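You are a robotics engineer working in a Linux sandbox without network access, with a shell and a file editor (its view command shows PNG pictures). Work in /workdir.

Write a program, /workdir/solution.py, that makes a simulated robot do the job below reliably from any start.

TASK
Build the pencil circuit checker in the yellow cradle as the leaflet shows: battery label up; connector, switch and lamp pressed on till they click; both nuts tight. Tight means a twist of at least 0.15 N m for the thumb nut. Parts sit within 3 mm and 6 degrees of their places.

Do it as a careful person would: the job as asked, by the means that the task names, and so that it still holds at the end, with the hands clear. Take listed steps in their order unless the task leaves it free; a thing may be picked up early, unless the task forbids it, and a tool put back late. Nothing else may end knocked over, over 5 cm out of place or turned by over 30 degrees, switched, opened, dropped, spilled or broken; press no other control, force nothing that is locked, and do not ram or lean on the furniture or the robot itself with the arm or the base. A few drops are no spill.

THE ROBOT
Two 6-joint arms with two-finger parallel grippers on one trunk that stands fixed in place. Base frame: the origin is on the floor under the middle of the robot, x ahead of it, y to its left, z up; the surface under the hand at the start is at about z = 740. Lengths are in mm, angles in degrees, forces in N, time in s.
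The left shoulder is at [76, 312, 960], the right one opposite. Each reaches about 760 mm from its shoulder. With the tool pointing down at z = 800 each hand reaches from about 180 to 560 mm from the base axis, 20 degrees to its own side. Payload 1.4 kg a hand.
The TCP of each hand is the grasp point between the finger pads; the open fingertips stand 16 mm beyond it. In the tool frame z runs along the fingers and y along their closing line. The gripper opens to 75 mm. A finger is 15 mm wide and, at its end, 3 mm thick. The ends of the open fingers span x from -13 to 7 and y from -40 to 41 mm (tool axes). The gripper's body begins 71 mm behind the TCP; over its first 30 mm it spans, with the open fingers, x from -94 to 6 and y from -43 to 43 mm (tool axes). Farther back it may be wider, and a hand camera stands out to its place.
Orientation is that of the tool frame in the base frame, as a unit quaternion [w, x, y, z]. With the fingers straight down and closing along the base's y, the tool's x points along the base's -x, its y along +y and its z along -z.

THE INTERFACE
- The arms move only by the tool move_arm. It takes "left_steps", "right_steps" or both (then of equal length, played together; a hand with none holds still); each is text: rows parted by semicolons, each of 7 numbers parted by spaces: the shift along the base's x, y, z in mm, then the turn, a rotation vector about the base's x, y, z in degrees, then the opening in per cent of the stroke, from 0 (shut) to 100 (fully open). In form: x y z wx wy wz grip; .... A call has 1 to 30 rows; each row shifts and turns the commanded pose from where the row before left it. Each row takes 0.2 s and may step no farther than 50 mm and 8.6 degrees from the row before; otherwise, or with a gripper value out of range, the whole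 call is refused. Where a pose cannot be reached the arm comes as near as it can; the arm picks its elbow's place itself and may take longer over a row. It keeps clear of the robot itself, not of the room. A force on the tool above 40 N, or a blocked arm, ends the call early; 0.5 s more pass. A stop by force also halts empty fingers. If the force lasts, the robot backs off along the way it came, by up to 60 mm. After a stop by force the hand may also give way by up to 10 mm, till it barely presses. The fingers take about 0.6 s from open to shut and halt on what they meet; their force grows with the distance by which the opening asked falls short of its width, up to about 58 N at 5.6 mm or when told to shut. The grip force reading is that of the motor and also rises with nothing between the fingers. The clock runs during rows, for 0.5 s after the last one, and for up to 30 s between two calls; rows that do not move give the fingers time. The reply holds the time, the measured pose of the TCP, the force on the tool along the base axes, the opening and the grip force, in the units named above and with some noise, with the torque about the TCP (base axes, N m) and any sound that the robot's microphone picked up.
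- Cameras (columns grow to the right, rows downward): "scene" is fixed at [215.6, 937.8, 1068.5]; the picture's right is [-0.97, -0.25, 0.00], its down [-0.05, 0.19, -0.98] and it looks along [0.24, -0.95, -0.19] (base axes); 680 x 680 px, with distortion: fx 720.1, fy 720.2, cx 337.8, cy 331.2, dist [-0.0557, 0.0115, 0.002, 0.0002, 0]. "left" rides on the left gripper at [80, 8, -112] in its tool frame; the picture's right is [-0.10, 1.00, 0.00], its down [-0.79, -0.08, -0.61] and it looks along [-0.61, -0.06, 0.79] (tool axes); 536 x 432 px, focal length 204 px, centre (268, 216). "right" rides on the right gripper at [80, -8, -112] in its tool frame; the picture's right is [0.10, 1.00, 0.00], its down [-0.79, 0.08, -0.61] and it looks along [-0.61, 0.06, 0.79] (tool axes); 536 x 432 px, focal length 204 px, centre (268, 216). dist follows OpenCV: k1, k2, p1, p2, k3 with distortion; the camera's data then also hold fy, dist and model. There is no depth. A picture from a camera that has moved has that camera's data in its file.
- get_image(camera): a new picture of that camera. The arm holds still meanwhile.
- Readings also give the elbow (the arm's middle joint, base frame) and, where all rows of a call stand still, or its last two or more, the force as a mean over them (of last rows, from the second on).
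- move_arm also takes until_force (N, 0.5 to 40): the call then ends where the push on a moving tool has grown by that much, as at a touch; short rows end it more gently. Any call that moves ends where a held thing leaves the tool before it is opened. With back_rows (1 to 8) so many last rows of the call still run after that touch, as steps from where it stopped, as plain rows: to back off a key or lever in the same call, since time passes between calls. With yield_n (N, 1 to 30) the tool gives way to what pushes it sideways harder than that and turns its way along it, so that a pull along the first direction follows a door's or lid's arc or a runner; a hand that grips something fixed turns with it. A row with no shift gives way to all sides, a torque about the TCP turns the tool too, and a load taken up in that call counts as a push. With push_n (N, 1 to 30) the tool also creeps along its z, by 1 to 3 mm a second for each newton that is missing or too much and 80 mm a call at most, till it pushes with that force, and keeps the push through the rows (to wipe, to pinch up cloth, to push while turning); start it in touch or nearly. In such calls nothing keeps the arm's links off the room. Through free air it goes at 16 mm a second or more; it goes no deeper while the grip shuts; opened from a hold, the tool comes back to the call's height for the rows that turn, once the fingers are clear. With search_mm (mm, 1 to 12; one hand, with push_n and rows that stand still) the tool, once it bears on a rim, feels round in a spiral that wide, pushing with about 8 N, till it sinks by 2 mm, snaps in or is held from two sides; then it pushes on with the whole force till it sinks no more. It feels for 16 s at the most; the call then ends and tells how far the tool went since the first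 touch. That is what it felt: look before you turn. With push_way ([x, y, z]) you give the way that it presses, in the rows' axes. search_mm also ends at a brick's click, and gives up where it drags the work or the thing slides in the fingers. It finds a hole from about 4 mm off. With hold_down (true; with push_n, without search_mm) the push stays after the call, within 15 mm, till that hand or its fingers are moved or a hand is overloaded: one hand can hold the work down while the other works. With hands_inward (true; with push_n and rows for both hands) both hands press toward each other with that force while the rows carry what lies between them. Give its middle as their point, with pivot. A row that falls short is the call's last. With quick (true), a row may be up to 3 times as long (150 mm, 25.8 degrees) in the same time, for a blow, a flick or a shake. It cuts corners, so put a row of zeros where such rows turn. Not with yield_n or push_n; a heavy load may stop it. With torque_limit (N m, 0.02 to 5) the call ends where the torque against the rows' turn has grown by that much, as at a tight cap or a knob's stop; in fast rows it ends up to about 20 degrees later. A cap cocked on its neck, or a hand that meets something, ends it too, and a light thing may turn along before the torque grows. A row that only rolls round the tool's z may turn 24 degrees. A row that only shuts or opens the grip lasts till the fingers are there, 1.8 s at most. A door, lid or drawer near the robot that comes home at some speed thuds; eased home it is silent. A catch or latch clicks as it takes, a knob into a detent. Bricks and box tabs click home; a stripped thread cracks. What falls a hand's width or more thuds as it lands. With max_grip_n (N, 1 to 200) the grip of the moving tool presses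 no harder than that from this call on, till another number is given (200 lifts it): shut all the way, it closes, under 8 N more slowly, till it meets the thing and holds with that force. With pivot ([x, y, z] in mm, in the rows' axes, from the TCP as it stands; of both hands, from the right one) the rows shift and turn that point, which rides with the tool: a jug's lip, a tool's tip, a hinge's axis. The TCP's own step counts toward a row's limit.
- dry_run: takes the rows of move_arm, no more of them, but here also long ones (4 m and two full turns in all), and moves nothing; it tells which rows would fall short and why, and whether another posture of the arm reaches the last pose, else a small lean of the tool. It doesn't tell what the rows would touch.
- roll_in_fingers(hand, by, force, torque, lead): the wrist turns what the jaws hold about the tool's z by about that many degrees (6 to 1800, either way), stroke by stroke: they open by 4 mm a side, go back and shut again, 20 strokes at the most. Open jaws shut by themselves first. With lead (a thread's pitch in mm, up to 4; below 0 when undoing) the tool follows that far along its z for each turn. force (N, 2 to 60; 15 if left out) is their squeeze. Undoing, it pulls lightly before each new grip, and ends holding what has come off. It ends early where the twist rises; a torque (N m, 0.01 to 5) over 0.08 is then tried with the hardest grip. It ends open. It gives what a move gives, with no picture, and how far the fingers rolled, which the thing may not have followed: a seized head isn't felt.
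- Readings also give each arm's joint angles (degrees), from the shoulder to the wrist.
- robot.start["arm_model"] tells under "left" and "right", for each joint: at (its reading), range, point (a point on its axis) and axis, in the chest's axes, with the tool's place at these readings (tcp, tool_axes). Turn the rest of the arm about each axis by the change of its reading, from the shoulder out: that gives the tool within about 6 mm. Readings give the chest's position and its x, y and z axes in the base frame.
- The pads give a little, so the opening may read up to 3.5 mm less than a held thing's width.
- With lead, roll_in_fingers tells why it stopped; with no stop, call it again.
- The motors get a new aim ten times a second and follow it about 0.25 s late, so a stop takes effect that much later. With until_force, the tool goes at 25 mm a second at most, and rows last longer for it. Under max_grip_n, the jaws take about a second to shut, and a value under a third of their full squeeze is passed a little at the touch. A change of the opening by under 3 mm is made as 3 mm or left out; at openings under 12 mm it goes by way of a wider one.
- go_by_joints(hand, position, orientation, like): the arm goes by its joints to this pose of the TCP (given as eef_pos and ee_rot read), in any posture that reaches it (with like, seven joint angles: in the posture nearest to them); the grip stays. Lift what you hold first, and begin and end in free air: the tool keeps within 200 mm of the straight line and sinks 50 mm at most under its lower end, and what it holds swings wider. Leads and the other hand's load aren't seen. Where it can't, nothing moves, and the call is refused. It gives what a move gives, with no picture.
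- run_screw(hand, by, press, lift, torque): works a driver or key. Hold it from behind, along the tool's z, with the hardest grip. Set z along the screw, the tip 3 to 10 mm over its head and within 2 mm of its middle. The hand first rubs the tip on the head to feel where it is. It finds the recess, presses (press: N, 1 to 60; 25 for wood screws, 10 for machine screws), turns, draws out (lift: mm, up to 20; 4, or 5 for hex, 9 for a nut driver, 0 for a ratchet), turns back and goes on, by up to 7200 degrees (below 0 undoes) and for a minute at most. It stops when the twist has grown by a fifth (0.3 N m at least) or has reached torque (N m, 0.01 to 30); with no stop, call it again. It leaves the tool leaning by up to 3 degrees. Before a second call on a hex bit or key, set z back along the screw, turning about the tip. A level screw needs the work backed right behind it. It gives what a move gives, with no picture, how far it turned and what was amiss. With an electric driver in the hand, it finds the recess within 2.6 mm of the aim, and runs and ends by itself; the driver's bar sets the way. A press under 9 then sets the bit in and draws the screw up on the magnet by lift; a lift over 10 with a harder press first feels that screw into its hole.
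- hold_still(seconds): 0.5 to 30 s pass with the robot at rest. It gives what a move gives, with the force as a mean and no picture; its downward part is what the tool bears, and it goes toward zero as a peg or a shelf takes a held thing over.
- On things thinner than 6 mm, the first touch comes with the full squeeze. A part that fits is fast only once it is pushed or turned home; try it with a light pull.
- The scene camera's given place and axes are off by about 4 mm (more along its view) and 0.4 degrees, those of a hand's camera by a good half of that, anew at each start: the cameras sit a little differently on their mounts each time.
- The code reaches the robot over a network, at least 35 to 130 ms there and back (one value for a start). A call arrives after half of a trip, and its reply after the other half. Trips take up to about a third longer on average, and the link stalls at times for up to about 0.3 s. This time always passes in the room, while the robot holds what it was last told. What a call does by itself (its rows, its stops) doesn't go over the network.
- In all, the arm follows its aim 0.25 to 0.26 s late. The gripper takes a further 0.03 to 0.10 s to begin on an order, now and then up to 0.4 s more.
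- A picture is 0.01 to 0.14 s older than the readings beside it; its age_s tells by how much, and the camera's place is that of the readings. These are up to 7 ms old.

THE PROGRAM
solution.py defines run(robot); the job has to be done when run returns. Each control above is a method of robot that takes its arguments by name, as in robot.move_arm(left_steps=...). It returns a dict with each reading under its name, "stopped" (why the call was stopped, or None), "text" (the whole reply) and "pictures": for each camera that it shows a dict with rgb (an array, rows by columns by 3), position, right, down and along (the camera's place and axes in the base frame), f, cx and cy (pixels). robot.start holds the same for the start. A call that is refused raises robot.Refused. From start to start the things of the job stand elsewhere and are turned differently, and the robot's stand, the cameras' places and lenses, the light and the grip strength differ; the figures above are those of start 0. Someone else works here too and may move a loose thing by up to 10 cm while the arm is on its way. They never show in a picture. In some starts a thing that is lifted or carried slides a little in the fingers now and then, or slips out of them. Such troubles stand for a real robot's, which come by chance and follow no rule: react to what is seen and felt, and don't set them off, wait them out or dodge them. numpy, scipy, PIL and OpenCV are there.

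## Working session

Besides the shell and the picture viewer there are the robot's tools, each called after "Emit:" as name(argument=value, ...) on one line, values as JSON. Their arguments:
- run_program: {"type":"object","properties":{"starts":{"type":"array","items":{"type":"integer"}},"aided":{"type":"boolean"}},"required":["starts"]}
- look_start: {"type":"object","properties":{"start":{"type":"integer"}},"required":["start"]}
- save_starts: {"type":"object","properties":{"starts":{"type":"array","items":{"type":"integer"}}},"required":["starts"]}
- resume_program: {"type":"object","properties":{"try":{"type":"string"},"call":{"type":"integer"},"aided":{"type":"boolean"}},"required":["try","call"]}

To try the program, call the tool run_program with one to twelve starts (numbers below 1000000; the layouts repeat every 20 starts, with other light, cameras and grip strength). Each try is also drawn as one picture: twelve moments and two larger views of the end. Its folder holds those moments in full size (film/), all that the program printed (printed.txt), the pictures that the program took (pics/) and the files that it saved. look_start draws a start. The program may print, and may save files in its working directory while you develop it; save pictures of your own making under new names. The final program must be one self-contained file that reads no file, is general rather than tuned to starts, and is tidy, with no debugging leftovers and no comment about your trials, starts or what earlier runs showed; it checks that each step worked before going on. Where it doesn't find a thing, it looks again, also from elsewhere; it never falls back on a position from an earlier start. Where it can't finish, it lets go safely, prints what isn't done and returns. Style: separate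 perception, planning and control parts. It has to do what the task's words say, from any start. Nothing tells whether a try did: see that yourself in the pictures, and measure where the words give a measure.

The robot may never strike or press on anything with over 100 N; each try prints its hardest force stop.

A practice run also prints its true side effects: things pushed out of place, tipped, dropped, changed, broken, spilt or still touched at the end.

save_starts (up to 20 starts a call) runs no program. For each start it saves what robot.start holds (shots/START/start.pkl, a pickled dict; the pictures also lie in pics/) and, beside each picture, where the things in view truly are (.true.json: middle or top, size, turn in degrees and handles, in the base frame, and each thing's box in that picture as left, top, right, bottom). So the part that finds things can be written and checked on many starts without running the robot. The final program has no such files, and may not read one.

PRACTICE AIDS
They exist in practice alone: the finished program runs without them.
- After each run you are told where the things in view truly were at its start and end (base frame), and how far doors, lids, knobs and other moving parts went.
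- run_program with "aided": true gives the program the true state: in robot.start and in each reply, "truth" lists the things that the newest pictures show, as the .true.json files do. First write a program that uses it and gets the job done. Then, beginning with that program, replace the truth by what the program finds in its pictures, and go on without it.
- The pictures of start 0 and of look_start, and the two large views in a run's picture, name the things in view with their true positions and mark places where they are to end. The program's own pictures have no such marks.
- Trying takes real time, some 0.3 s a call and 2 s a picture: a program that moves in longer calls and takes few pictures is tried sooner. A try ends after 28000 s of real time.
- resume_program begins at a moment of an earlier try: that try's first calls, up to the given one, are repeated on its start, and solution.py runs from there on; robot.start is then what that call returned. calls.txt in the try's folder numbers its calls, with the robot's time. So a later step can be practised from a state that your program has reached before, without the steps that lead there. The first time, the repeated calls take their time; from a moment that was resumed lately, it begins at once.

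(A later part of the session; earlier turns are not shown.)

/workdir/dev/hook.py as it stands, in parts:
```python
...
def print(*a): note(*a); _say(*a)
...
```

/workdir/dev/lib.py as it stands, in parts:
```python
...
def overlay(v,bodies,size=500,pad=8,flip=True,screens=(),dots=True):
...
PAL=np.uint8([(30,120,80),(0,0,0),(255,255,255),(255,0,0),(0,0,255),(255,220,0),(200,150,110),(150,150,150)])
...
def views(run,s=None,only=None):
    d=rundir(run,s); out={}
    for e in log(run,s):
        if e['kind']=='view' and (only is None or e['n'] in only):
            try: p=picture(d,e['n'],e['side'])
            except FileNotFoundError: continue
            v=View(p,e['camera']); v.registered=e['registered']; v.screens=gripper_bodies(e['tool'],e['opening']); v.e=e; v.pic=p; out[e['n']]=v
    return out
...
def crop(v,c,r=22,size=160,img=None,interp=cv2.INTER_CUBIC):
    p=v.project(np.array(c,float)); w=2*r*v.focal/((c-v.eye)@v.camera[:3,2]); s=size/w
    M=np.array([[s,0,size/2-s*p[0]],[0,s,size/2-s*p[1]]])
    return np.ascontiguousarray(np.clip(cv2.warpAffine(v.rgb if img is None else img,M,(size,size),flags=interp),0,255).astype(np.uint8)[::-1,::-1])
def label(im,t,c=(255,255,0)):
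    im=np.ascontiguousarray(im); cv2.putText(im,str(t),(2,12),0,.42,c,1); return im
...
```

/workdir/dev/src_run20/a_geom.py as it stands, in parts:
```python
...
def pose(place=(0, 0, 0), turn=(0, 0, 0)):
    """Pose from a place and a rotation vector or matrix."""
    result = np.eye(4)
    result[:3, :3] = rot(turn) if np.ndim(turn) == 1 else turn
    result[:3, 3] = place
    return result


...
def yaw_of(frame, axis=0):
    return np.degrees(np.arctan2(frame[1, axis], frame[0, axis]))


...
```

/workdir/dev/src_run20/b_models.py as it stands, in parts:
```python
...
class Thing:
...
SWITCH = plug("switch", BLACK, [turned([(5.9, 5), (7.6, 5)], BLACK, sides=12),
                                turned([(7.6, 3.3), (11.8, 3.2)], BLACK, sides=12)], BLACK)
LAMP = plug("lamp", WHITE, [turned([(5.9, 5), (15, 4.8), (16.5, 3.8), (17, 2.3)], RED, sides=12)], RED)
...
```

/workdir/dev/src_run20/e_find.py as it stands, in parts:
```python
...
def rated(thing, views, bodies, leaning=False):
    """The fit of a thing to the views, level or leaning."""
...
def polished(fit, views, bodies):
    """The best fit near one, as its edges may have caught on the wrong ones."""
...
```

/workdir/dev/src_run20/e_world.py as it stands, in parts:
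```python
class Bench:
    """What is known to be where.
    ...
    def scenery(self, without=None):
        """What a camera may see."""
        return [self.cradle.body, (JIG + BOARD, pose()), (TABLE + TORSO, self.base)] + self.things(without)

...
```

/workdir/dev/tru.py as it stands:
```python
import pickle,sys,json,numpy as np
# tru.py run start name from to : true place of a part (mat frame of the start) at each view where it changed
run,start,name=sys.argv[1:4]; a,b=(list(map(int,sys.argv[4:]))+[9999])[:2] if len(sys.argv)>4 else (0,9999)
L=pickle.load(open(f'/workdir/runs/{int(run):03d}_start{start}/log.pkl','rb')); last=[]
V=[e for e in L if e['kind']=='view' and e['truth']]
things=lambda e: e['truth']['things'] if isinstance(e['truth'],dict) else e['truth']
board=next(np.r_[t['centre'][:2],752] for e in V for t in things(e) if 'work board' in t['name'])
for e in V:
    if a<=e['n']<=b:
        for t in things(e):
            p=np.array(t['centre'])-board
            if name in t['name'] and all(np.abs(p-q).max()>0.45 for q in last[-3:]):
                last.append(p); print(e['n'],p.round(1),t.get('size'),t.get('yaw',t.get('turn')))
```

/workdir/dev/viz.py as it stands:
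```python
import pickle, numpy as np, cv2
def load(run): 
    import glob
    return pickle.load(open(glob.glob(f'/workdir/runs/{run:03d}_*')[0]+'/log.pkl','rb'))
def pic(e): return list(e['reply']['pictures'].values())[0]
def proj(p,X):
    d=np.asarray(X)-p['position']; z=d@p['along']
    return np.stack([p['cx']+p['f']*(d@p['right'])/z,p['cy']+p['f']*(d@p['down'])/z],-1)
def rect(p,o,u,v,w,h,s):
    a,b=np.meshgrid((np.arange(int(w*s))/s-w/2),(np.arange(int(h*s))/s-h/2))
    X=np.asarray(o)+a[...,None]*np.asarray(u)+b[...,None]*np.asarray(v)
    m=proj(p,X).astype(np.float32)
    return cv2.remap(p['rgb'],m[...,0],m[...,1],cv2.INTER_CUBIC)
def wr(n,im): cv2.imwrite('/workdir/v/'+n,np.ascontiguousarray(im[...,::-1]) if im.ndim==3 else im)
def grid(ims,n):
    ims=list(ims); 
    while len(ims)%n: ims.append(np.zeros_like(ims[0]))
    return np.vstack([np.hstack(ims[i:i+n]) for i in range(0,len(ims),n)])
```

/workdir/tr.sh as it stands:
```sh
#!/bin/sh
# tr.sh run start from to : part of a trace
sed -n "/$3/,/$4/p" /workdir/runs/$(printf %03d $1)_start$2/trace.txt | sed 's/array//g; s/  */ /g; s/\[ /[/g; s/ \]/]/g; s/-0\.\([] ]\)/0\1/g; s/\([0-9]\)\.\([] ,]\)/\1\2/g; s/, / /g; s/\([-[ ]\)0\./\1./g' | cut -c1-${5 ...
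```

```bash
cd /workdir && cat dev/lib.py && python3 dev/tru.py 20 164 switch | head -8; sed -n 1,194p src/b_models.py
```

```text
import glob,pickle,json,time,sys
sys.path.insert(0,'/workdir/dev')
for _f in sorted(glob.glob('/workdir/src/*.py')): exec(compile(open(_f).read(),_f,'exec'))
from viz import wr,grid
np.set_printoptions(suppress=True,linewidth=200,precision=2)
def start(s): return pickle.load(open(f'/workdir/shots/{s}/start.pkl','rb'))
def truth(s):
    th={}
    for c in ('scene','left','right'):
        for t in json.load(open(f'/workdir/shots/{s}/pics/000_{c}.true.json'))['things']: th[(t['name'],tuple(t['centre']))]=t
    return list(th.values())
def overlay(v,bodies,size=500,pad=8,flip=True,screens=(),dots=True):
    pts=np.vstack([v.project(apply(fr,visible_edges(v,sol,fr,list(screens))[0])) for sol,fr in bodies])
    allp=np.vstack([v.project(apply(fr,s.corners)) for sol,fr in bodies for s in sol])
    c=(allp.min(0)+allp.max(0))/2; w=(allp.max(0)-allp.min(0)).max()+2*pad; s=size/w
    M=np.array([[s,0,size/2-s*c[0]],[0,s,size/2-s*c[1]]])
    im=np.clip(cv2.warpAffine(v.rgb,M,(size,size),flags=cv2.INTER_CUBIC),0,255).astype(np.uint8)
    if dots:
        for p in pts*s+M[:,2]: cv2.circle(im,(int(round(p[0])),int(round(p[1]))),1,(255,0,255),-1)
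    return np.ascontiguousarray(im[::-1,::-1] if flip else im)
PAL=np.uint8([(30,120,80),(0,0,0),(255,255,255),(255,0,0),(0,0,255),(255,220,0),(200,150,110),(150,150,150)])
def rundir(run,s=None): return sorted(glob.glob(f'/workdir/runs/{run:03d}_*'+('' if s is None else f'start{s}')))[0]
def log(run,s=None): return pickle.load(open(rundir(run,s)+'/log.pkl','rb'))
def picture(d,n,side):
    if n:
        calls=[int(l.split()[0]) for l in open(d+'/calls.txt') if 'get_image' in l]
        files=sorted(int(f.split('/')[-1].split('_')[0]) for f in glob.glob(d+'/pics/*.png'))
        n=files[calls.index(n)-len(calls)]
    p=json.load(open(f'{d}/pics/{n:03d}_{side}.json')); p['rgb']=cv2.imread(f'{d}/pics/{n:03d}_{side}.png')[...,::-1].copy(); return p
def views(run,s=None,only=None):
    d=rundir(run,s); out={}
    for e in log(run,s):
        if e['kind']=='view' and (only is None or e['n'] in only):
            try: p=picture(d,e['n'],e['side'])
            except FileNotFoundError: continue
            v=View(p,e['camera']); v.registered=e['registered']; v.screens=gripper_bodies(e['tool'],e['opening']); v.e=e; v.pic=p; out[e['n']]=v
    return out
def board_of(s): return np.array([t for t in truth(s%20) if 'board' in t['name']][0]['centre'])*[1,1,0]+[0,0,752]
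def crop(v,c,r=22,size=160,img=None,interp=cv2.INTER_CUBIC):
    p=v.project(np.array(c,float)); w=2*r*v.focal/((c-v.eye)@v.camera[:3,2]); s=size/w
    M=np.array([[s,0,size/2-s*p[0]],[0,s,size/2-s*p[1]]])
    return np.ascontiguousarray(np.clip(cv2.warpAffine(v.rgb if img is None else img,M,(size,size),flags=interp),0,255).astype(np.uint8)[::-1,::-1])
def label(im,t,c=(255,255,0)):
    im=np.ascontiguousarray(im); cv2.putText(im,str(t),(2,12),0,.42,c,1); return im
KINDS={'kit battery':(BATTERY,90,-1.4),'battery connector':(CONNECTOR,90,.7),'probe pencil':(PENCIL,0,0),'clamp bar':(BAR,0,0),'thumb nut':(NUT,0,0),'plug-in switch':(SWITCH,0,0),'plug-in lamp':(LAMP,0,0)}
def true_things(tr,b):
    out=[]
    for t in tr:
        if t['name'] in KINDS:
            k,dy,dx=KINDS[t['name']]
            if abs(t['tilt']-(90 if k in (BATTERY,CONNECTOR,PENCIL) else 0))>10: continue
            R=rot((0,0,t['yaw']+dy)); c=t['centre']-b+R[:,0]*dx
            out.append((k,k.resting(c,R,t['foot_top_z'][0]-752)))
    return out
SETS=[(7,3),(8,20),(8,29),(8,33),(8,35),(8,48)]
7 [ -29. -300.   13.] [20.0, 16.0, 26.0] -13.0
691 [ -31. -300.   13.] [20.0, 16.0, 26.0] -13.0
717 [ -32. -300.   13.] [20.0, 16.0, 26.0] -13.0
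740 [ -32. -301.   13.] [20.0, 16.0, 26.0] -12.0
760 [ -33. -300.   13.] [20.0, 16.0, 26.0] -13.0
762 [-84.  12.  39.] [20.0, 16.0, 26.0] 91.0
764 [-89.  15.  30.] [20.0, 16.0, 26.0] 91.0
766 [-87.  16.  30.] [20.0, 16.0, 26.0] 91.0
# ======================================================================================
# Models of the kit, the work board and the gripper
# ======================================================================================

GREEN, BLACK, WHITE, RED, BLUE, YELLOW, WOOD, GREY = range(8)

MAT_COLOUR = (46.4, 110.0, 90.8)
GRID_PITCH = 10.0
HEAVY_LINE_AT = (0.0, 30.0)             # every fifth line from these is heavy
MAT_HALF = np.array([150.0, 330.0])
TABLE_LEVEL = -12.0
TABLE_IN_BASE = 740.0

STUDS_X = (-44.0, 50.0)
STUD_TOP = 42.0
THREAD_PITCH = 1.25
NOTCH_Y = 23.0
SOCKET_X = -88.0
BETWEEN_POSTS = np.array([-34.3, 40.3])


def cradle_solids():
    solids = [box((-103, 60), (-29.7, 29.7), (0, 5), YELLOW),
              box((-103, -73), (0, 29.7), (5, 14), BLACK),
              box((-103, -73), (-29.7, 0), (5, 14), WHITE),
              box((-29.2, -26.3), (-15.8, 15.8), (5, 13.9), YELLOW)]
    for side in (1, -1):
        solids += [box((-26, 18), (13.8 * side, 15.7 * side), (5, 9), YELLOW),
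                   box((-60.9, -56.6), (16.1 * side, 29.9 * side), (5, 22), YELLOW),
                   box((23.2, 39.3), (5 * side, 9 * side), (5, 5.05), RED)]
        solids += [turned([(14, 2.05), (14.05, 2.05)], GREY, (SOCKET_X, y * side), sides=10) for y in (10, 20)]
    for x in STUDS_X:
        solids += [box((x - 9.7, x + 9.7), (-8, 8), (5, 22), YELLOW),
                   turned([(22, 2.95), (STUD_TOP - 0.8, 2.95), (STUD_TOP, 2.2)], GREY, (x, 0), sides=10)]
        for side in (1, -1):
            y = NOTCH_Y * side
            solids += [box((x + 7.7 * side, x + 9.7 * side), (-8, 8), (22, 26.8), YELLOW),
                       box((x - 5, x + 5), (y - 6.9, y + 6.9), (5, 15.5), YELLOW)]
            solids += [box((x - 5, x + 5), (y + 4.7 * lip, y + 6.9 * lip), (15.5, 21.2), YELLOW) for lip in (1, -1)]
    return solids


CRADLE_MIDDLE = np.array([-16.0, 0.0, 8.0])     # of its yellow area
JIG = [box((-71, 28), (30.3, 36.3), (0, 4), WOOD), box((-71, 28), (-36.3, -30.3), (0, 4), WOOD),
       box((-109.3, -103.3), (-22, 22), (0, 4), WOOD), box((60.3, 66.3), (-22, 22), (0, 4), WOOD)]
BOARD = [box(MAT_HALF[0] * np.array([-1, 1]), MAT_HALF[1] * np.array([-1, 1]), (TABLE_LEVEL, 0), GREEN)]

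# Room that is left to the leaning leaflet behind the board and to the tubs beside it.
KEEP_OUT = [Solid([(x, y, z) for y in (-320, 240) for x, z in ((186, 25), (303, 255), (400, 25))], WHITE),
            box((-250, 300), (430, 700), (TABLE_LEVEL, 85), WHITE),
            box((-250, 400), (-700, -460), (TABLE_LEVEL, 85), WHITE)]

UPRIGHT, UPSIDE_DOWN = (0, 0, 0), (180, 0, 0)
ON_SIDES = [(90, 0, 0), (-90, 0, 0)]
ON_ENDS = [(0, 90, 0), (0, -90, 0)]


class Kind:
    """A kind of thing.  Its first solid is the body that the fingers hold, about its origin.

    telltale: the colour by which it is looked for.
    rests: the turns in which it can lie on a level surface.
    twins: the turns that leave it looking and working the same.
    jaws: the axes along which the fingers may close on it.
    handles: the places along its x at which they may do so.
    """

    def __init__(self, name, solids, telltale, rests=(UPRIGHT,), twins=(), jaws=(0, 1, 2), handles=(0,)):
        self.name, self.solids, self.telltale, self.jaws, self.handles = name, solids, telltale, jaws, handles
        self.twins = [pose()] + [pose(turn=turn) for turn in twins]
        self.corners = np.vstack([solid.corners for solid in solids])
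        self.radius = np.linalg.norm(self.corners, axis=1).max()
        self.mark = next(solid for solid in solids if solid.colour == telltale).corners.mean(0)
        self.lies = []
        for rest, yaw in itertools.product(rests, range(0, 360, 15)):
            turn = rot((0, 0, yaw)) @ rot(rest)
            if all(self.angle_between(turn, other) > 10 for other in self.lies):
                self.lies.append(turn)

    def nearest_twin(self, frame, other):
        """The pose that is equivalent to frame and turned most like the other."""
        return frame @ max(self.twins, key=lambda twin: np.sum(frame[:3, :3] @ twin[:3, :3] * other[:3, :3]))

    def angle_between(self, turn, other):
        likeness = max(np.sum(turn[:3, :3] @ twin[:3, :3] * other[:3, :3]) for twin in self.twins)
        return np.degrees(np.arccos(np.clip((likeness - 1) / 2, -1, 1)))

    def resting(self, place, turn, level):
        """Its pose when it lies so turned on a surface at that level."""
        return pose((place[0], place[1], level - (self.corners @ turn[2]).min()), turn)


class Thing:
    def __init__(self, kind, frame):
        self.kind, self.frame = kind, frame

    @property
    def place(self):
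        return self.frame[:3, 3]

    @property
    def body(self):
        return self.kind.solids, self.frame


def plug(name, colour, top, telltale):
    pins = [turned([(-14, 0.7), (-12.8, 1.5), (-6, 1.5)], GREY, (x, 0), sides=8) for x in (-5, 5)]
    return Kind(name, [box((-9.85, 9.85), (-7.85, 7.85), (-5.9, 5.9), colour)] + top + pins, telltale,
                [UPRIGHT, ON_SIDES[0], ON_ENDS[0]], [(0, 0, 180)], jaws=(0, 1))


CRADLE = Kind("cradle", cradle_solids(), YELLOW)
BATTERY = Kind("battery",
               [box((-22.8, 22.8), (-12.9, 12.9), (-8.7, 8.7), BLACK),
                box((-18, 10.7), (-11.2, 11.2), (8.7, 8.75), WHITE),
                box((12, 21.6), (-11.8, -2.8), (8.7, 8.75), RED),
                turned([(22.8, 2.8), (25.6, 2.8)], GREY, (-6.35, 0), axis=0, sides=8),
                turned([(22.8, 4.0), (25.6, 4.0)], GREY, (6.35, 0), axis=0, sides=8)],
               BLACK, [UPRIGHT, UPSIDE_DOWN] + ON_SIDES + ON_ENDS)
CONNECTOR = Kind("connector",
                 [box((-4.2, 4.2), (-12.8, 12.8), (-7, 7), BLACK),
                  box((-3.9, 3.9), (-12.3, -3.1), (7, 7.05), RED),
                  turned([(-4.2, 3.8), (-5.6, 3.8)], GREY, (-6.35, 0), axis=0, sides=8),
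                  turned([(-4.2, 2.6), (-5.6, 2.6)], GREY, (6.35, 0), axis=0, sides=8)],
                 BLACK, [UPRIGHT, UPSIDE_DOWN] + ON_SIDES + ON_ENDS, handles=(0, 1.5, 3, 4.5))
PENCIL = Kind("pencil", [turned([(-86, 4.05), (69, 4.05), (85, 0.4)], WOOD, axis=0, sides=6)],
              WOOD, twins=[(angle, 0, 0) for angle in range(60, 360, 60)], jaws=(1,),
              handles=(0, -10, -20, -32, -45, 35, 50))
BAR = Kind("clamp bar",
           [box((-31, 31), (-7, 7), (-4.45, 4.45), BLUE), turned([(-4.5, 3.55), (4.5, 3.55)], GREY, sides=12)],
           BLUE, [UPRIGHT, ON_SIDES[0]], [(0, 0, 180), (180, 0, 0), (0, 180, 0)], handles=(0, -17, 17, -25, 25))
NUT = Kind("thumb nut",
           [turned([(-4.9, 11), (4.9, 11)], YELLOW, sides=24), turned([(-9, 6.5), (-4.9, 6.5)], YELLOW, sides=12),
            turned([(-9.05, 3.1), (4.95, 3.1)], GREY, sides=12)],
           YELLOW, [UPRIGHT, UPSIDE_DOWN, ON_SIDES[0]], [(0, 0, angle) for angle in range(30, 360, 30)], jaws=(0, 1))
SWITCH = plug("switch", BLACK, [turned([(5.9, 5), (7.6, 5)], BLACK, sides=12),
                                turned([(7.6, 3.3), (11.8, 3.2)], BLACK, sides=12)], BLACK)
LAMP = plug("lamp", WHITE, [turned([(5.9, 5), (15, 4.8), (16.5, 3.8), (17, 2.3)], RED, sides=12)], RED)
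PENCIL_REST = Kind("pencil rest",
                   [box((-5, 5), (-10, 10), (0, 14), WOOD), box((-5, 5), (5.2, 10), (14, 18), WOOD),
                    box((-5, 5), (-10, -5.2), (14, 18), WOOD)], WOOD, twins=[(0, 0, 180)])
PLUG_REST = Kind("plug rest", [box((-13, 13), (2.6, 8), (0, 10), WOOD), box((-13, 13), (-8, -2.6), (0, 10), WOOD)],
                 WOOD, twins=[(0, 0, 180)])
PENCIL_REST_LEVEL = 14.0
PLUG_REST_LEVEL = 10.0
BATTERY_AT_WALL = pose((-3.4, 0, 13.7))
CONNECTOR_ON_BATTERY = pose((31.4, 0, 0))
CONNECTOR_AT_BATTERY = pose((33.3, 0, -1))
ON_STUDS = (BAR, NUT)
PLUGS = (SWITCH, LAMP)
KIT = {BATTERY: 1, CONNECTOR: 1, PENCIL: 2, BAR: 2, NUT: 2, SWITCH: 1, LAMP: 1}

FULL_OPENING = 75.0
FINGER_TIP = 15.7
# A finger in tool axes: z, its front and back edges in x, and its thickness at the front.
FINGER_SECTIONS = [(FINGER_TIP, 5.5, -6.0, 2.9), (0.0, 7.4, -18.5, 4.1), (-15.0, 7.8, -28.5, 6.6),
                   (-30.0, 7.7, -41.5, 13.3), (-58.0, 8.4, -75.0, 23.6), (-72.0, 8.4, -94.0, 28.0)]
FINGER_RELIEF = (0.3, 0.3, 0.45, 1.25, 1.25, 1.25)
PALM = [box((-96, 12), (-66, 66), (-105, -66), BLACK), box((-82, -6), (-38, 38), (-270, -105), BLACK)]
CAMERA_BODY = [Solid(apply(pose((80, 0, -112), (0, -37.7, 0)), list(itertools.product((-22, 22), (-30, 30), (-26, 2)))),
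                     BLACK)]

# The table and the robot's platform, trunk and shoulders, in the robot's base frame.
TABLE_EDGE = 208.0
TABLE = [box((TABLE_EDGE, 1000), (-750, 750), (700, TABLE_IN_BASE), WHITE, spacing=50)]
TORSO = [box((-300, 176), (-425, 425), (700, 828), GREY, spacing=50),
         turned([(828, 125), (1400, 125)], GREY, sides=10, spacing=50)]
TORSO += [turned([(828, 70), (1010, 70)], GREY, (60, y), sides=10, spacing=50) for y in (-300, 300)]


def finger_solids(side):
    rings = [[(x, side * y, z) for x, y in ((front, gap), (front, thick), (back, gap), (back, min(thick, 5.0)))]
             for (z, front, back, thick), gap in zip(FINGER_SECTIONS, FINGER_RELIEF)]
    return [Solid(lower + upper, BLACK) for lower, upper in zip(rings, rings[1:])]


FINGERS = {side: finger_solids(side) for side in (1, -1)}


def gripper_bodies(tool, opening):
    return [(FINGERS[side], tool @ pose((0, side * opening / 2, 0))) for side in FINGERS] + [(PALM, tool)]


def corners_of(bodies):
    return np.vstack([apply(frame, solid.corners) for solids, frame in bodies for solid in solids])


GRIPPER_CORNERS = corners_of(gripper_bodies(pose(), 30) + [(CAMERA_BODY, pose())])


def support_level(place):
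    return 0.0 if np.all(np.abs(place[:2]) < MAT_HALF) else TABLE_LEVEL
```

```bash
cd /workdir && grep -n "SIGHTLINE" src/*.py | head -3 && grep -n " look " runs/020_start164/trace.txt | awk -F'#' '{print $2}' | awk '$1>=674 && $1<=690' | cut -c1-80; cat > /tmp/a.py <<'EOF'
exec(open('/workdir/dev/lib.py').read())
vs=views(20,164,only=range(674,688))
ims=[];ims2=[];ims3=[]
for n,v in vs.items():
    f=pose((-29.8,-300,14),(0,0,-13))
    ims.append(label(crop(v,f[:3,3],24,230,img=np.clip(v.rgb.astype(float)*1.8,0,255)),n))
    ims2.append(overlay(v,[(SWITCH.solids,f)],230,pad=8))
wr('a.png',np.vstack([np.hstack(ims),np.hstack(ims2)]))
EOF
export OMP_NUM_THREADS=1; python3 /tmp/a.py
```

```text
src/g_plan.py:12:SIGHTLINE = np.array([-0.3, 0, 0.954])      # from a hand's camera past its fingers, in the tool's frame
src/g_plan.py:278:                tool = shifted(tool, place - apply(tool, hand.mount[:3, 3] + (distance + farther) * SIGHTLINE))
676 look [  -9.9 -279.3   70.3] off [ 2.1  4.7 -0.   0.  -0.2  0.2] 
678 look [  -7.  -291.4   63.9] off [ 1.4  4.5  0.3  0.2 -0.3  0.2] 
680 look [  -8.5 -304.2   67.2] off [ 1.2  5.  -0.   0.  -0.1  0.2] 
682 look [ -31.8 -301.5   64.3] off [ 1.3  4.6  0.  -0.1 -0.2  0.1] 
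684 look [ -30.5 -301.7   47.6] off [-0.1  0.   0.6 -0.1 -0.  -0.2] 
686 look [ -31.1 -301.4   26.8] off [-0.5  0.8  0.5 -0.  -0.  -0. ] 
```

View /workdir/v/a.png

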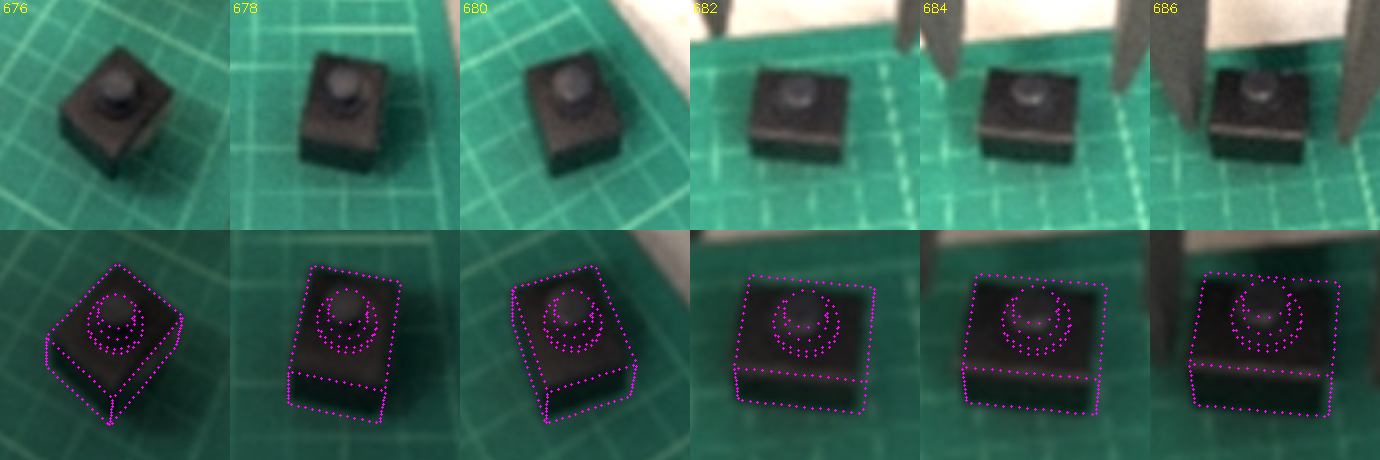

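```bash
cd /workdir && cat > /tmp/a.py <<'EOF'
exec(open('/workdir/dev/lib.py').read())
vs=views(20,164,only=range(674,688))
sc=Bench().scenery()[:2]
for sel in ([676,678,680],[682],[684],[686]):
    for yaw in (-13,78):
        f=rated(Thing(SWITCH,pose((-30.5,-300.5,14),(0,0,yaw))),[vs[n] for n in sel],sc)
        print(sel,yaw,'%.0f %.2f %.2f'%f[:3],f.thing.place,'%.0f'%yaw_of(f.thing.frame))
ims=[label(crop(v,np.array([-30,-300,14.]),24,230,img=PAL[v.colours],interp=cv2.INTER_NEAREST),n) for n,v in vs.items()]
wr('a.png',np.hstack(ims))
EOF
export OMP_NUM_THREADS=1; python3 /tmp/a.py; sed -n 1,168p src/c_view.py
```

```text
[676, 678, 680] -13 5828 1.03 0.29 [ -29.2  -299.97   14.  ] -13
[676, 678, 680] 78 5493 1.00 0.19 [ -31.1  -301.18   14.  ] 78
[682] -13 1343 0.83 0.36 [ -28.88 -299.69   14.  ] -12
[682] 78 913 0.64 0.27 [ -30.97 -301.19   14.  ] 78
[684] -13 1654 0.92 0.33 [ -29.06 -299.77   14.  ] -13
[684] 78 1131 0.70 0.26 [ -31.01 -301.06   14.  ] 77
[686] -13 2157 1.12 0.24 [ -29.29 -300.94   14.  ] -14
[686] 78 1894 1.05 0.18 [ -30.81 -301.19   14.  ] 79
# ======================================================================================
# Perception: pictures and model fitting
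# ======================================================================================


class View:
    """A picture with the pose of its camera (x right, y down, z along the view)."""

    def __init__(self, picture, camera=None):
        self.rgb = np.asarray(picture["rgb"], np.float32)
        self.focal = picture["f"]
        self.centre = np.array([picture["cx"], picture["cy"]]) - 0.5
        axes = np.c_[picture["right"], picture["down"], picture["along"]]
        self.told = pose(picture["position"], Rotation.from_matrix(axes).as_matrix())
        self.camera = self.told if camera is None else camera
        self.registered = False
        self.screens = []

    @property
    def eye(self):
        return self.camera[:3, 3]

    def colours(self):
        return classify(balanced(self.rgb))

    def covered(self):
        """The pixels that the gripper hides."""
        mask = np.zeros(self.rgb.shape[:2], np.uint8)
        for solids, frame in self.screens:
            for solid in solids:
                cv2.fillConvexPoly(mask, cv2.convexHull(np.int32(self.project(apply(frame, solid.corners)))), 1)
        return cv2.dilate(mask, np.ones((7, 7))) > 0

    def project(self, points):
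        local = (points - self.eye) @ self.camera[:3, :3]
        return self.centre + self.focal * local[..., :2] / np.maximum(local[..., 2:], 1.0)

    def local_rays(self, pixels):
        return np.c_[(pixels - self.centre) / self.focal, np.ones(len(pixels))]

    def rays(self, pixels):
        return self.local_rays(pixels) @ self.camera[:3, :3].T

    def on_plane(self, pixels, height):
        rays = self.rays(pixels)
        return self.eye + rays * ((height - self.eye[2]) / np.minimum(rays[:, 2:], -1e-3))

    def inside(self, pixels, margin=3):
        size = np.array(self.rgb.shape[1::-1])
        return np.all((pixels >= margin) & (pixels < size - 1 - margin), axis=-1)


def solids_over(view, bodies, pixels):
    """Of bodies given as (solids, pose), the solids that may show at the pixels, with their bounds."""
    first, last = pixels.min(0, initial=10 ** 6), pixels.max(0, initial=-10 ** 6)
    for solids, frame in bodies:
        outlines = view.project(apply(frame, np.vstack([solid.corners for solid in solids])))
        starts = np.cumsum([0] + [len(solid.corners) for solid in solids[:-1]])
        lows, highs = np.minimum.reduceat(outlines, starts), np.maximum.reduceat(outlines, starts)
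        for index in np.flatnonzero(np.all((lows <= last) & (highs >= first), axis=1)):
            yield solids[index], frame, lows[index], highs[index]


def hidden(view, points, bodies, slack=0.4):
    """Which points lie behind one of the bodies."""
    result = np.zeros(len(points), bool)
    rays = points - view.eye
    limit = 1 - slack / np.linalg.norm(rays, axis=1)
    for solid, frame, _, _ in solids_over(view, bodies, view.project(points)):
        result |= solid.entry(apply(inv(frame), view.eye), np.float32(rays @ frame[:3, :3])) < limit
    return result


def paint(view, bodies, columns, rows):
    """The colours and depths that the bodies would show on a grid of pixels."""
    colours = np.full((len(rows), len(columns)), GREY)
    depths = np.full(colours.shape, np.inf, np.float32)
    pixels = np.dstack(np.meshgrid(columns, rows)).reshape(-1, 2)
    rays = np.float32(view.rays(pixels)).reshape(*colours.shape, 3)
    for solid, frame, low, high in solids_over(view, bodies, pixels):
        window = slice(*np.searchsorted(rows, (low[1], high[1]))), slice(*np.searchsorted(columns, (low[0], high[0])))
        entry = solid.entry(apply(inv(frame), view.eye), rays[window].reshape(-1, 3) @ np.float32(frame[:3, :3]))
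        entry = entry.reshape(depths[window].shape)
        colours[window][entry < depths[window]] = solid.colour
        depths[window] = np.minimum(depths[window], entry)
    return colours, depths


def visible_edges(view, solids, frame, screens, creases=True):
    """Points (model frame) on the edges that show, and their normals in the picture."""
    eye = apply(inv(frame), view.eye)
    seen = [solid.edges_seen(eye, creases) for solid in solids]
    points = np.vstack([solid.points[s] for solid, s in zip(solids, seen)])
    ways = np.vstack([solid.ways[s] for solid, s in zip(solids, seen)])
    keep = view.inside(view.project(apply(frame, points)))
    points, ways = points[keep], ways[keep]
    world = apply(frame, points)
    across = unit(np.cross(ways @ frame[:3, :3].T, world - view.eye))
    keep = ~hidden(view, world, [(solids, frame)])
    for side in (-1.2, 1.2):
        keep &= ~hidden(view, world + side * across, screens, slack=4.0)
    points, ways, world = points[keep], ways[keep], world[keep]
    along = unit(view.project(apply(frame, points + ways)) - view.project(world))
    return points, np.c_[-along[:, 1], along[:, 0]]


def nearest_edges(view, pixels, normals, reach):
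    """Offset along each normal to the likeliest colour step, and the strength of that step."""
    offsets = np.arange(-reach - 1, reach + 1.01, 0.5)
    profile = 0
    for slide in (-1, 0, 1):
        where = (pixels + slide * normals[:, ::-1] * (1, -1))[:, None] + offsets[:, None] * normals[:, None]
        profile = profile + cv2.remap(view.rgb, where.astype(np.float32), None, cv2.INTER_CUBIC,
                                      borderMode=cv2.BORDER_REPLICATE) / 3
    step = np.linalg.norm(profile[:, 2:] - profile[:, :-2], axis=2)
    before, here, after = step[:, :-2], step[:, 1:-1], step[:, 2:]
    offsets = offsets[2:-2]
    merit = np.sqrt(here) * ((here >= before) & (here > after)) * np.exp(-0.7 * (offsets / reach) ** 2)
    best = np.arange(len(pixels)), merit.argmax(1)
    curve = np.minimum(before[best] - 2 * here[best] + after[best], -1e-6)
    fine = np.clip(0.25 * (before[best] - after[best]) / curve, -0.25, 0.25)
    return offsets[best[1]] + fine, here[best] * (merit[best] > 0)


def edge_misses(view, points, normals, reach):
    """For model edge points: pixels moved per mm, pixels to the edge seen, and how far to trust that."""
    pixels = view.project(points)
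    misses, strength = nearest_edges(view, pixels, normals, reach)
    slopes = ((view.project(points[:, None] + 0.1 * np.eye(3)) - pixels[:, None]) * normals[:, None]).sum(2) / 0.1
    return slopes, misses, strength ** 2 / (strength ** 2 + 10 ** 2) / (1 + (misses / (0.4 * reach)) ** 2) ** 2


def fit_edges(sights, solids, frame, freedom, reaches=(4, 3, 2, 1.5, 1.5), expected=None):
    """Refines a pose on the edges in (view, screens) sights.

    freedom holds, as columns, the steps by which the pose may plausibly differ from the expected
    one.  Returns the pose and the share of its edges that the pictures bear out.
    """
    expected = frame if expected is None else expected
    support = 0.0
    for reach in reaches:
        normal = np.eye(freedom.shape[1])
        pull = np.linalg.pinv(freedom) @ step_between(frame, expected)
        trust = []
        for view, screens in sights:
            points, normals = visible_edges(view, solids, frame, screens)
            if len(points):
                arms = points @ frame[:3, :3].T
                slopes, misses, weights = edge_misses(view, arms + frame[:3, 3], normals, reach)
                slopes = np.c_[slopes, np.radians(np.cross(arms, slopes))] @ freedom
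                normal += slopes.T @ (slopes * weights[:, None])
                pull += slopes.T @ (weights * misses)
                trust.extend(weights)
        frame = moved(frame, freedom @ np.linalg.solve(normal, pull))
        support = np.sum(trust) / (len(trust) + 5)
    return frame, support


def balanced(rgb):
    """The picture without the colour cast and the exposure that the mat shows."""
    mat = rgb[::2, ::2][classify(rgb[::2, ::2]) == GREEN]
    if len(mat) < 500:
        return rgb
    gains = np.median(mat, 0) / MAT_COLOUR
    return rgb / np.float32(gains[1] * (gains / gains[1]) ** (0.6, 0, 0.8))
```

View /workdir/v/a.png

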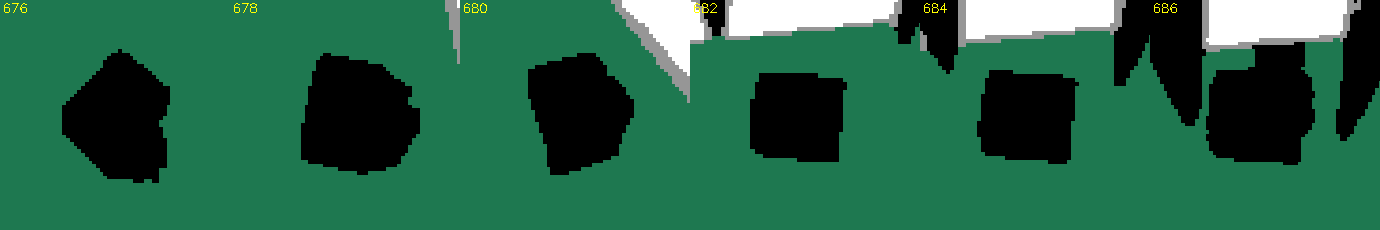

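```bash
cd /workdir && ./tr.sh 20 172 "STEP lamp" "FITTED lamp" 210 | grep -v " look \|watch\|seat\|line up\|lowered\|press \|weights" | grep -v "^ #[0-9]* t=.*g75 " | head -42; python3 dev/tru.py 20 172 lamp | head -8
```

```text
STEP lamp
 found lamp 1.03 [146.04 -242.97 14] [0 0 1] 135
STEP lamp
 plan lamp True 22.8 ('right' 'open 29/16' ([1.66 0  12.59]) 'pick z,x' ([.09 -.09 -.99]) ([.7  -.71 .13]) 'put' ([-88.09 -15.08 20.3]) ([0 0 1]) ([0  -.13 -.99]) ([0  -.99 .13]))
 #504 t=752/1468 r 30 [.9 .6 4.2 -43.2 35 129.5] g29 F [2.1 1.4 -.9] T [-.01 -.02 -.02] w 28.3 .1 
 #505 t=754/1471 r 8 [-.7 0 -6.7 -2.3 3.5 16.6] g29 F [.7 .0 -.3] T [.01 -.01 -.02] w 28.3 .0 
 recheck [.46 -.13 4.15] .43 .86
 #507 t=755/1475 r 10 [-1 -.7 -19.9 -.3 -.2 4.6] g29 F [-.7 .1 .3] T [-.02 .0 -.03] w 28.3 .1 {'right hand out of reach approached as far as the arm can': 'row 2 (row 2: joint 6 at its end (1 is at the shoulder
lamp: right hand out of reach approached as far as the arm can
STEP lamp
 plan lamp True 29.8 ('right' 'open 29/16' ([-7.1 0  12.3]) 'pick z,x' ([.38 -.33 -.87]) ([-.65 .57 -.5]) 'put' ([-88.09 -15.08 20.3]) ([0 0 1]) ([0  .5  -.87]) ([0  -.87 -.5]))
 #511 t=768/1495 r 18 [149.7 -256.9 -3.1 -1.8 -19 -70.8] g29 F [.4 -.1 .6] T [.03 .07 -.01] w 28.8 .0 
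 recheck [-.49 .2 -4.98] .40 1.05
 #513 t=771/1500 r 10 [-.6 -1.1 -19.3 -.2 .2 -4.8] g29 F [.4 -.5 .4] T [-.02 .01 .02] w 28.8 .1 
 recheck [-.07 -.08 -.19] .43 1.06
 #515 t=772/1505 r 5 [0 -.1 -26 -.1 .2 -.2] g29 F [-.2 -.3 .8] T [-.04 .03 -.01] w 28.8 .1 
 recheck [.03 .17 .8] .41 1.06
 at grip [1.2 .27 -.41 -.08 .14 .61]
 #517 t=775/1511 r 8 [0 0 0 0 0 0] g8 {'max_grip_n': 200.0} F [-.15 -.3 -.11] T [-.03 .01 .0] w 19.0 53.2 
lamp: the fingers missed the lamp
 #518 t=776/1514 r 2 [0 0 0 0 0 0] g32 F [.33 .64 -.14] T [.01 -.01 -.01] w 31.9 .1 
 #519 t=778/1518 r 5 [-1 -.6 30.1 .2 -.2 -.1] g32 F [.2 -.3 -1.6] T [-.01 .03 -.04] w 31.9 .1 
STEP lamp
 found lamp 1.36 [171.86 -251.06 -4.15] [0 1 0] 80
STEP lamp
 found lamp 1.30 [172.12 -250.96 -4.15] [0 1 0] 79
 found lamp 1.35 [172.02 -251.07 -4.15] [0 1 0] 80
 found lamp 1.46 [171.71 -250.83 -4.15] [0 1 0] 81
 found lamp .91 [173.19 455.97 -4.15] [0 1 0] -93
 plan lamp True inf None
 plan lamp False 112.2 ('right' 'open 33/20' ([0  12.3 -7.1]) 'pick z,x' ([.49 -.08 -.87]) ([-.86 .14 -.5]) 'put' ([-50  -110  7.85]) ([0 1 0]) ([-.25 .43 -.87]) ([.43 -.75 -.5]))
 #560 t=856/1656 r 16 [211.7 250.8 -157.5 .9 -29.8 -6.5] g33 F [-.2 .0 .2] T [.0 .01 -.02] w 32.9 .0 
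 recheck [.63 -.31 -.2] .42 1.16
 #562 t=860/1662 r 10 [1.9 -.1 -21.5 0 -.4 -.7] g33 F [-1.3 -.7 -.1] T [-.03 -.01 .01] w 32.9 .1 
 recheck [.26 -.43 -1.36] .60 .86
 #564 t=861/1665 r 3 [2.3 -.2 -15.3 .1 0 -1.2] g33 F [-.9 -.4 .3] T [.04 .03 .01] w 32.9 .1 
 recheck [-.46 .22 .29] .55 1.11
 at grip [.47 .13 .91 0 -.06 -.2]
 #566 t=864/1672 r 8 [0 0 0 0 0 0] g12 {'max_grip_n': 200.0} F [-.19 -.11 .16] T [-.03 -.02 -.01] w 19.0 53.1 
 gripped [-.96 .16 -1.4 -.09 .13 -.15] before [-.53 -.2 -1.65 .09 .13 -.26]
 #568 t=871/1688 r 30 [-187.8 129.9 69 .4 10.2 117.6] g12 F [.3 .8 .8] T [.02 .0 .0] w 19.0 53.3 
 #569 t=872/1692 r 7 [-23.5 15.7 -37.2 3.9 -.5 12.7] g12 F [.3 -.4 .5] T [-.01 -.02 .0] w 19.0 52.5 
7 [46. 76.  4.] [62.0, 14.0, 9.0] 16.0
7 [101.   5.   4.] [62.0, 14.0, 9.0] -95.0
7 [ 146. -243.   15.] [20.0, 16.0, 31.0] -150.0
114 [101.   5.   6.] [62.0, 14.0, 9.0] -95.0
116 [46. 76.  4.] [62.0, 14.0, 9.0] 16.0
116 [ 90. 271.  30.] [62.0, 14.0, 9.0] 0.0
116 [ 146. -243.   15.] [20.0, 16.0, 31.0] -150.0
118 [ 90. 270.  16.] [62.0, 14.0, 9.0] 0.0
```

```bash
cd /workdir && cat > /tmp/a.py <<'EOF'
exec(open('/workdir/dev/lib.py').read())
vs=views(20,172,only=range(496,517))
b=Bench(); b.base=pose((-325,-55,-752))
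sc=b.scenery()
ns=list(vs); print(ns)
for sel in [ns[:3]]+[[n] for n in ns[3:]]:
    for yaw in (30,135):
        f=rated(Thing(LAMP,pose((146,-243,14),(0,0,yaw))),[vs[n] for n in sel],sc)
        print(sel,yaw,'%.0f %.2f %.2f'%f[:3],f.thing.place,'%.0f'%yaw_of(f.thing.frame), '%.0f'%yaw_of(polished(f,[vs[n] for n in sel],sc).thing.frame))
f=pose((146,-243,14),(0,0,30))
wr('a.png',np.vstack([np.hstack([label(crop(v,f[:3,3],24,200),n) for n,v in vs.items()]),np.hstack([overlay(v,[(LAMP.solids,f)],200,pad=8) for v in vs.values()])]))
EOF
export OMP_NUM_THREADS=1; python3 /tmp/a.py; cat dev/t11.py
```

```text
[497, 499, 501, 503, 506, 510, 512, 514, 516]
[497, 499, 501] 30 2048 0.39 0.57 [ 145.8  -243.09   14.  ] 30 30
[497, 499, 501] 135 2222 0.51 0.39 [ 145.92 -243.09   14.  ] 135 135
[503] 30 1781 0.80 0.63 [ 145.53 -242.71   14.  ] 31 31
[503] 135 1629 0.91 0.37 [ 145.73 -242.93   14.  ] 133 -149
[506] 30 3220 1.04 0.72 [ 146.46 -243.     14.  ] 30 30
[506] 135 2046 0.87 0.37 [ 146.51 -243.16   14.  ] 137 31
[510] 30 0 0.00 0.00 [ 146. -243.   14.] 30 30
[510] 135 0 0.00 0.00 [ 146. -243.   14.] 135 135
[512] 30 2123 0.97 0.68 [ 145.55 -242.59   14.  ] 30 30
[512] 135 1801 1.05 0.40 [ 146.   -242.91   14.  ] 132 30
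[514] 30 2049 1.00 0.62 [ 145.58 -242.58   14.  ] 30 30
[514] 135 1820 1.06 0.41 [ 145.93 -242.98   14.  ] 134 31
[516] 30 1809 1.05 0.49 [ 145.83 -242.78   14.  ] 31 31
[516] 135 1718 1.07 0.40 [ 145.95 -242.78   14.  ] 134 134
# survey finder test on the first views of full runs: t10.py run starts...
exec(open('/workdir/dev/lib.py').read())
cv2.setNumThreads(1); note=lambda *a:None
run=int(sys.argv[1])
for s in map(int,sys.argv[2:]):
    n1=int(open(rundir(run,s)+'/trace.txt').read().split('STEP battery')[1].split('#')[1].split()[0])
    vs=list(views(run,s,only=range(n1)).values()); b=board_of(s); B=Bench(); B.base=pose(-b)
    t0=time.time(); f=find_things(vs,list(KIT)+[PLUG_REST,PENCIL_REST],B.scenery()); t1=time.time()
    tr=true_things(list({(t['name'],tuple(t['centre'])):t for v in vs for t in v.e['truth']}.values()),b); good=[]; odd=[]
    for m,t in f:
        e=[(norm(fr[:3,3]-t.place),t.kind.angle_between(fr,t.frame)*(k not in (NUT,PENCIL)),i) for i,(k,fr) in enumerate(tr) if k is t.kind]
        if e and min(e)[0]<2.5 and min(e)[1]<5 and t.frame[2,2]>.9: good.append('%s%.2f'%(t.kind.name[:2],m)); tr.pop(min(e)[2])
        elif t.kind in (PLUG_REST,PENCIL_REST): odd.append("R")
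        elif m>.9: odd.append('?%s %.2f %s %s'%(t.kind.name,m,t.place.round(),t.frame[2,:3]))
    print(s,'%.0fs'%(t1-t0),' '.join(good[-3:]),*odd,'missed',[(k.name,fr[:3,3].tolist()) for k,fr in tr])
```

View /workdir/v/a.png

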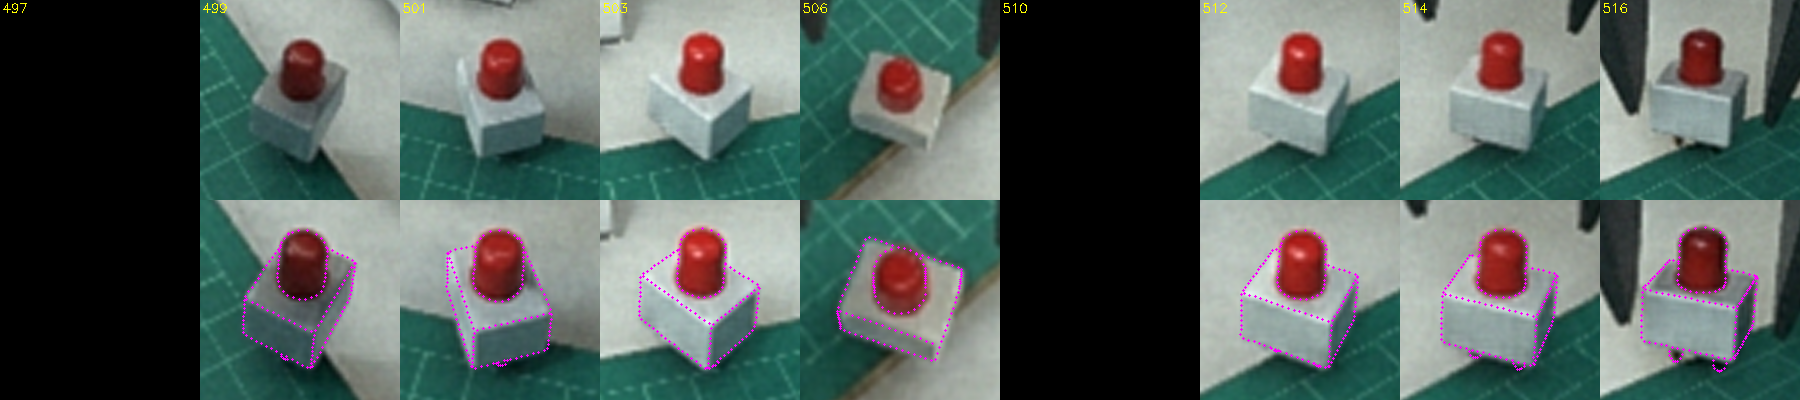

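```bash
cd /workdir && export OMP_NUM_THREADS=1 && sed -e 's|^run=int|import os\nSW=float(os.environ.get("SW",1))\n_r=rated\ndef rated(*a,**k):\n    f=_r(*a,**k); return f._replace(score=f.score/(1+f.support)*(SW+f.support))\nrun=int|' dev/t11.py > dev/t18.py && S="160 161 162 163 164 165 166 167 171 172 173 175" && (SW=1 timeout 560 python3 dev/t18.py 20 $S > /tmp/o1.txt 2>&1 & SW=0.25 timeout 560 python3 dev/t18.py 20 $S > /tmp/o2.txt 2>&1; wait); cat /tmp/o1.txt | sed 's/  */ /g'; echo; cat /tmp/o2.txt | sed 's/  */ /g'
```

```text
160 55s ba1.55 sw1.39 co1.29 R R R R R R ?battery 1.12 [-223. -109. 1.] [0. 1. 0.] missed []
161 46s pe1.51 ba1.46 co1.29 R R R R R R missed []
162 38s cl1.46 sw1.37 co1.27 R R R R R R ?pencil 0.91 [-131. 448. -8.] [0. 0. 1.] R missed []
163 50s ba1.58 la1.56 co1.32 R R R R R R ?switch 1.36 [ 170. -258. -2.] [-1. 0. 0.] ?battery 1.12 [-223. -157. 1.] [0. 1. 0.] ?battery 1.04 [-223. 36. 1.] [ 0. -1. 0.] missed []
164 45s cl1.27 sw1.21 co1.20 R R R R R R missed []
165 32s ba1.60 sw1.56 co1.46 R R R R R R ?pencil 0.92 [ 38. 460. -8.] [0. 0. 1.] missed []
166 45s cl1.38 ba1.38 co1.28 R R R R R R missed []
167 41s cl1.48 sw1.47 co1.40 R R R R R R R missed []
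171 41s ba1.48 sw1.45 co1.35 R R R R R R missed []
172 40s ba1.58 co1.36 sw1.32 R R R R R R ?lamp 1.29 [ 146. -243. 14.] [0. 0. 1.] ?pencil 0.93 [-23. 406. -8.] [0. 0. 1.] ?pencil 0.91 [ 41. 469. -8.] [0. 0. 1.] missed [('lamp', [146.0, -243.0, 14.0])]
173 29s cl1.53 sw1.50 co1.46 R R R R R R ?pencil 0.95 [-111. 403. -8.] [0. 0. 1.] ?pencil 0.95 [ -5. 411. -8.] [0. 0. 1.] ?pencil 0.91 [ 40. 468. -8.] [0. 0. 1.] R missed []
175 36s la1.52 ba1.41 co1.27 R R R R R R ?switch 1.27 [ 4. -357. -4.] [0. 1. 0.] missed []

160 53s ba1.55 sw1.39 co1.29 R R R R R R ?battery 1.12 [-223. -109. 1.] [0. 1. 0.] missed []
161 40s pe1.51 ba1.46 co1.29 R R R R R R ?pencil 0.92 [ 39. 454. 18.] [0. 0. 1.] missed []
162 57s cl1.46 sw1.37 co1.27 R R R R R R ?pencil 0.91 [-131. 448. -8.] [0. 0. 1.] R missed []
163 49s ba1.58 la1.56 co1.32 R R R R R R ?switch 1.36 [ 170. -258. -2.] [-1. 0. 0.] ?battery 1.12 [-223. -157. 1.] [0. 1. 0.] ?battery 1.04 [-223. 36. 1.] [ 0. -1. 0.] missed []
164 45s cl1.27 sw1.21 co1.20 R R R R R R missed []
165 29s ba1.60 sw1.56 co1.46 R R R R R R ?pencil 0.92 [ 38. 460. -8.] [0. 0. 1.] missed []
166 45s cl1.38 ba1.38 co1.28 R R R R R R missed []
167 42s cl1.48 sw1.47 co1.40 R R R R R R ?pencil 0.91 [ 38. 454. 18.] [0. 0. 1.] R missed []
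171 39s ba1.48 sw1.45 co1.35 R R R R R R missed []
172 39s ba1.58 co1.37 sw1.32 R R R R R R ?lamp 1.29 [ 146. -243. 14.] [0. 0. 1.] ?pencil 0.93 [-23. 406. -8.] [0. 0. 1.] ?pencil 0.91 [ 41. 469. -8.] [0. 0. 1.] missed [('lamp', [146.0, -243.0, 14.0])]
173 29s cl1.53 sw1.50 co1.46 R R R R R R ?pencil 0.96 [ -5. 411. -8.] [0. 0. 1.] ?pencil 0.96 [ 34. 450. 18.] [0. 0. 1.] R ?pencil 0.95 [-111. 403. -8.] [0. 0. 1.] missed []
175 37s la1.52 ba1.41 co1.27 R R R R R R ?switch 1.27 [ 4. -357. -4.] [0. 1. 0.] ?pencil 0.92 [ 39. 453. 18.] [0. 0. 1.] missed []
```

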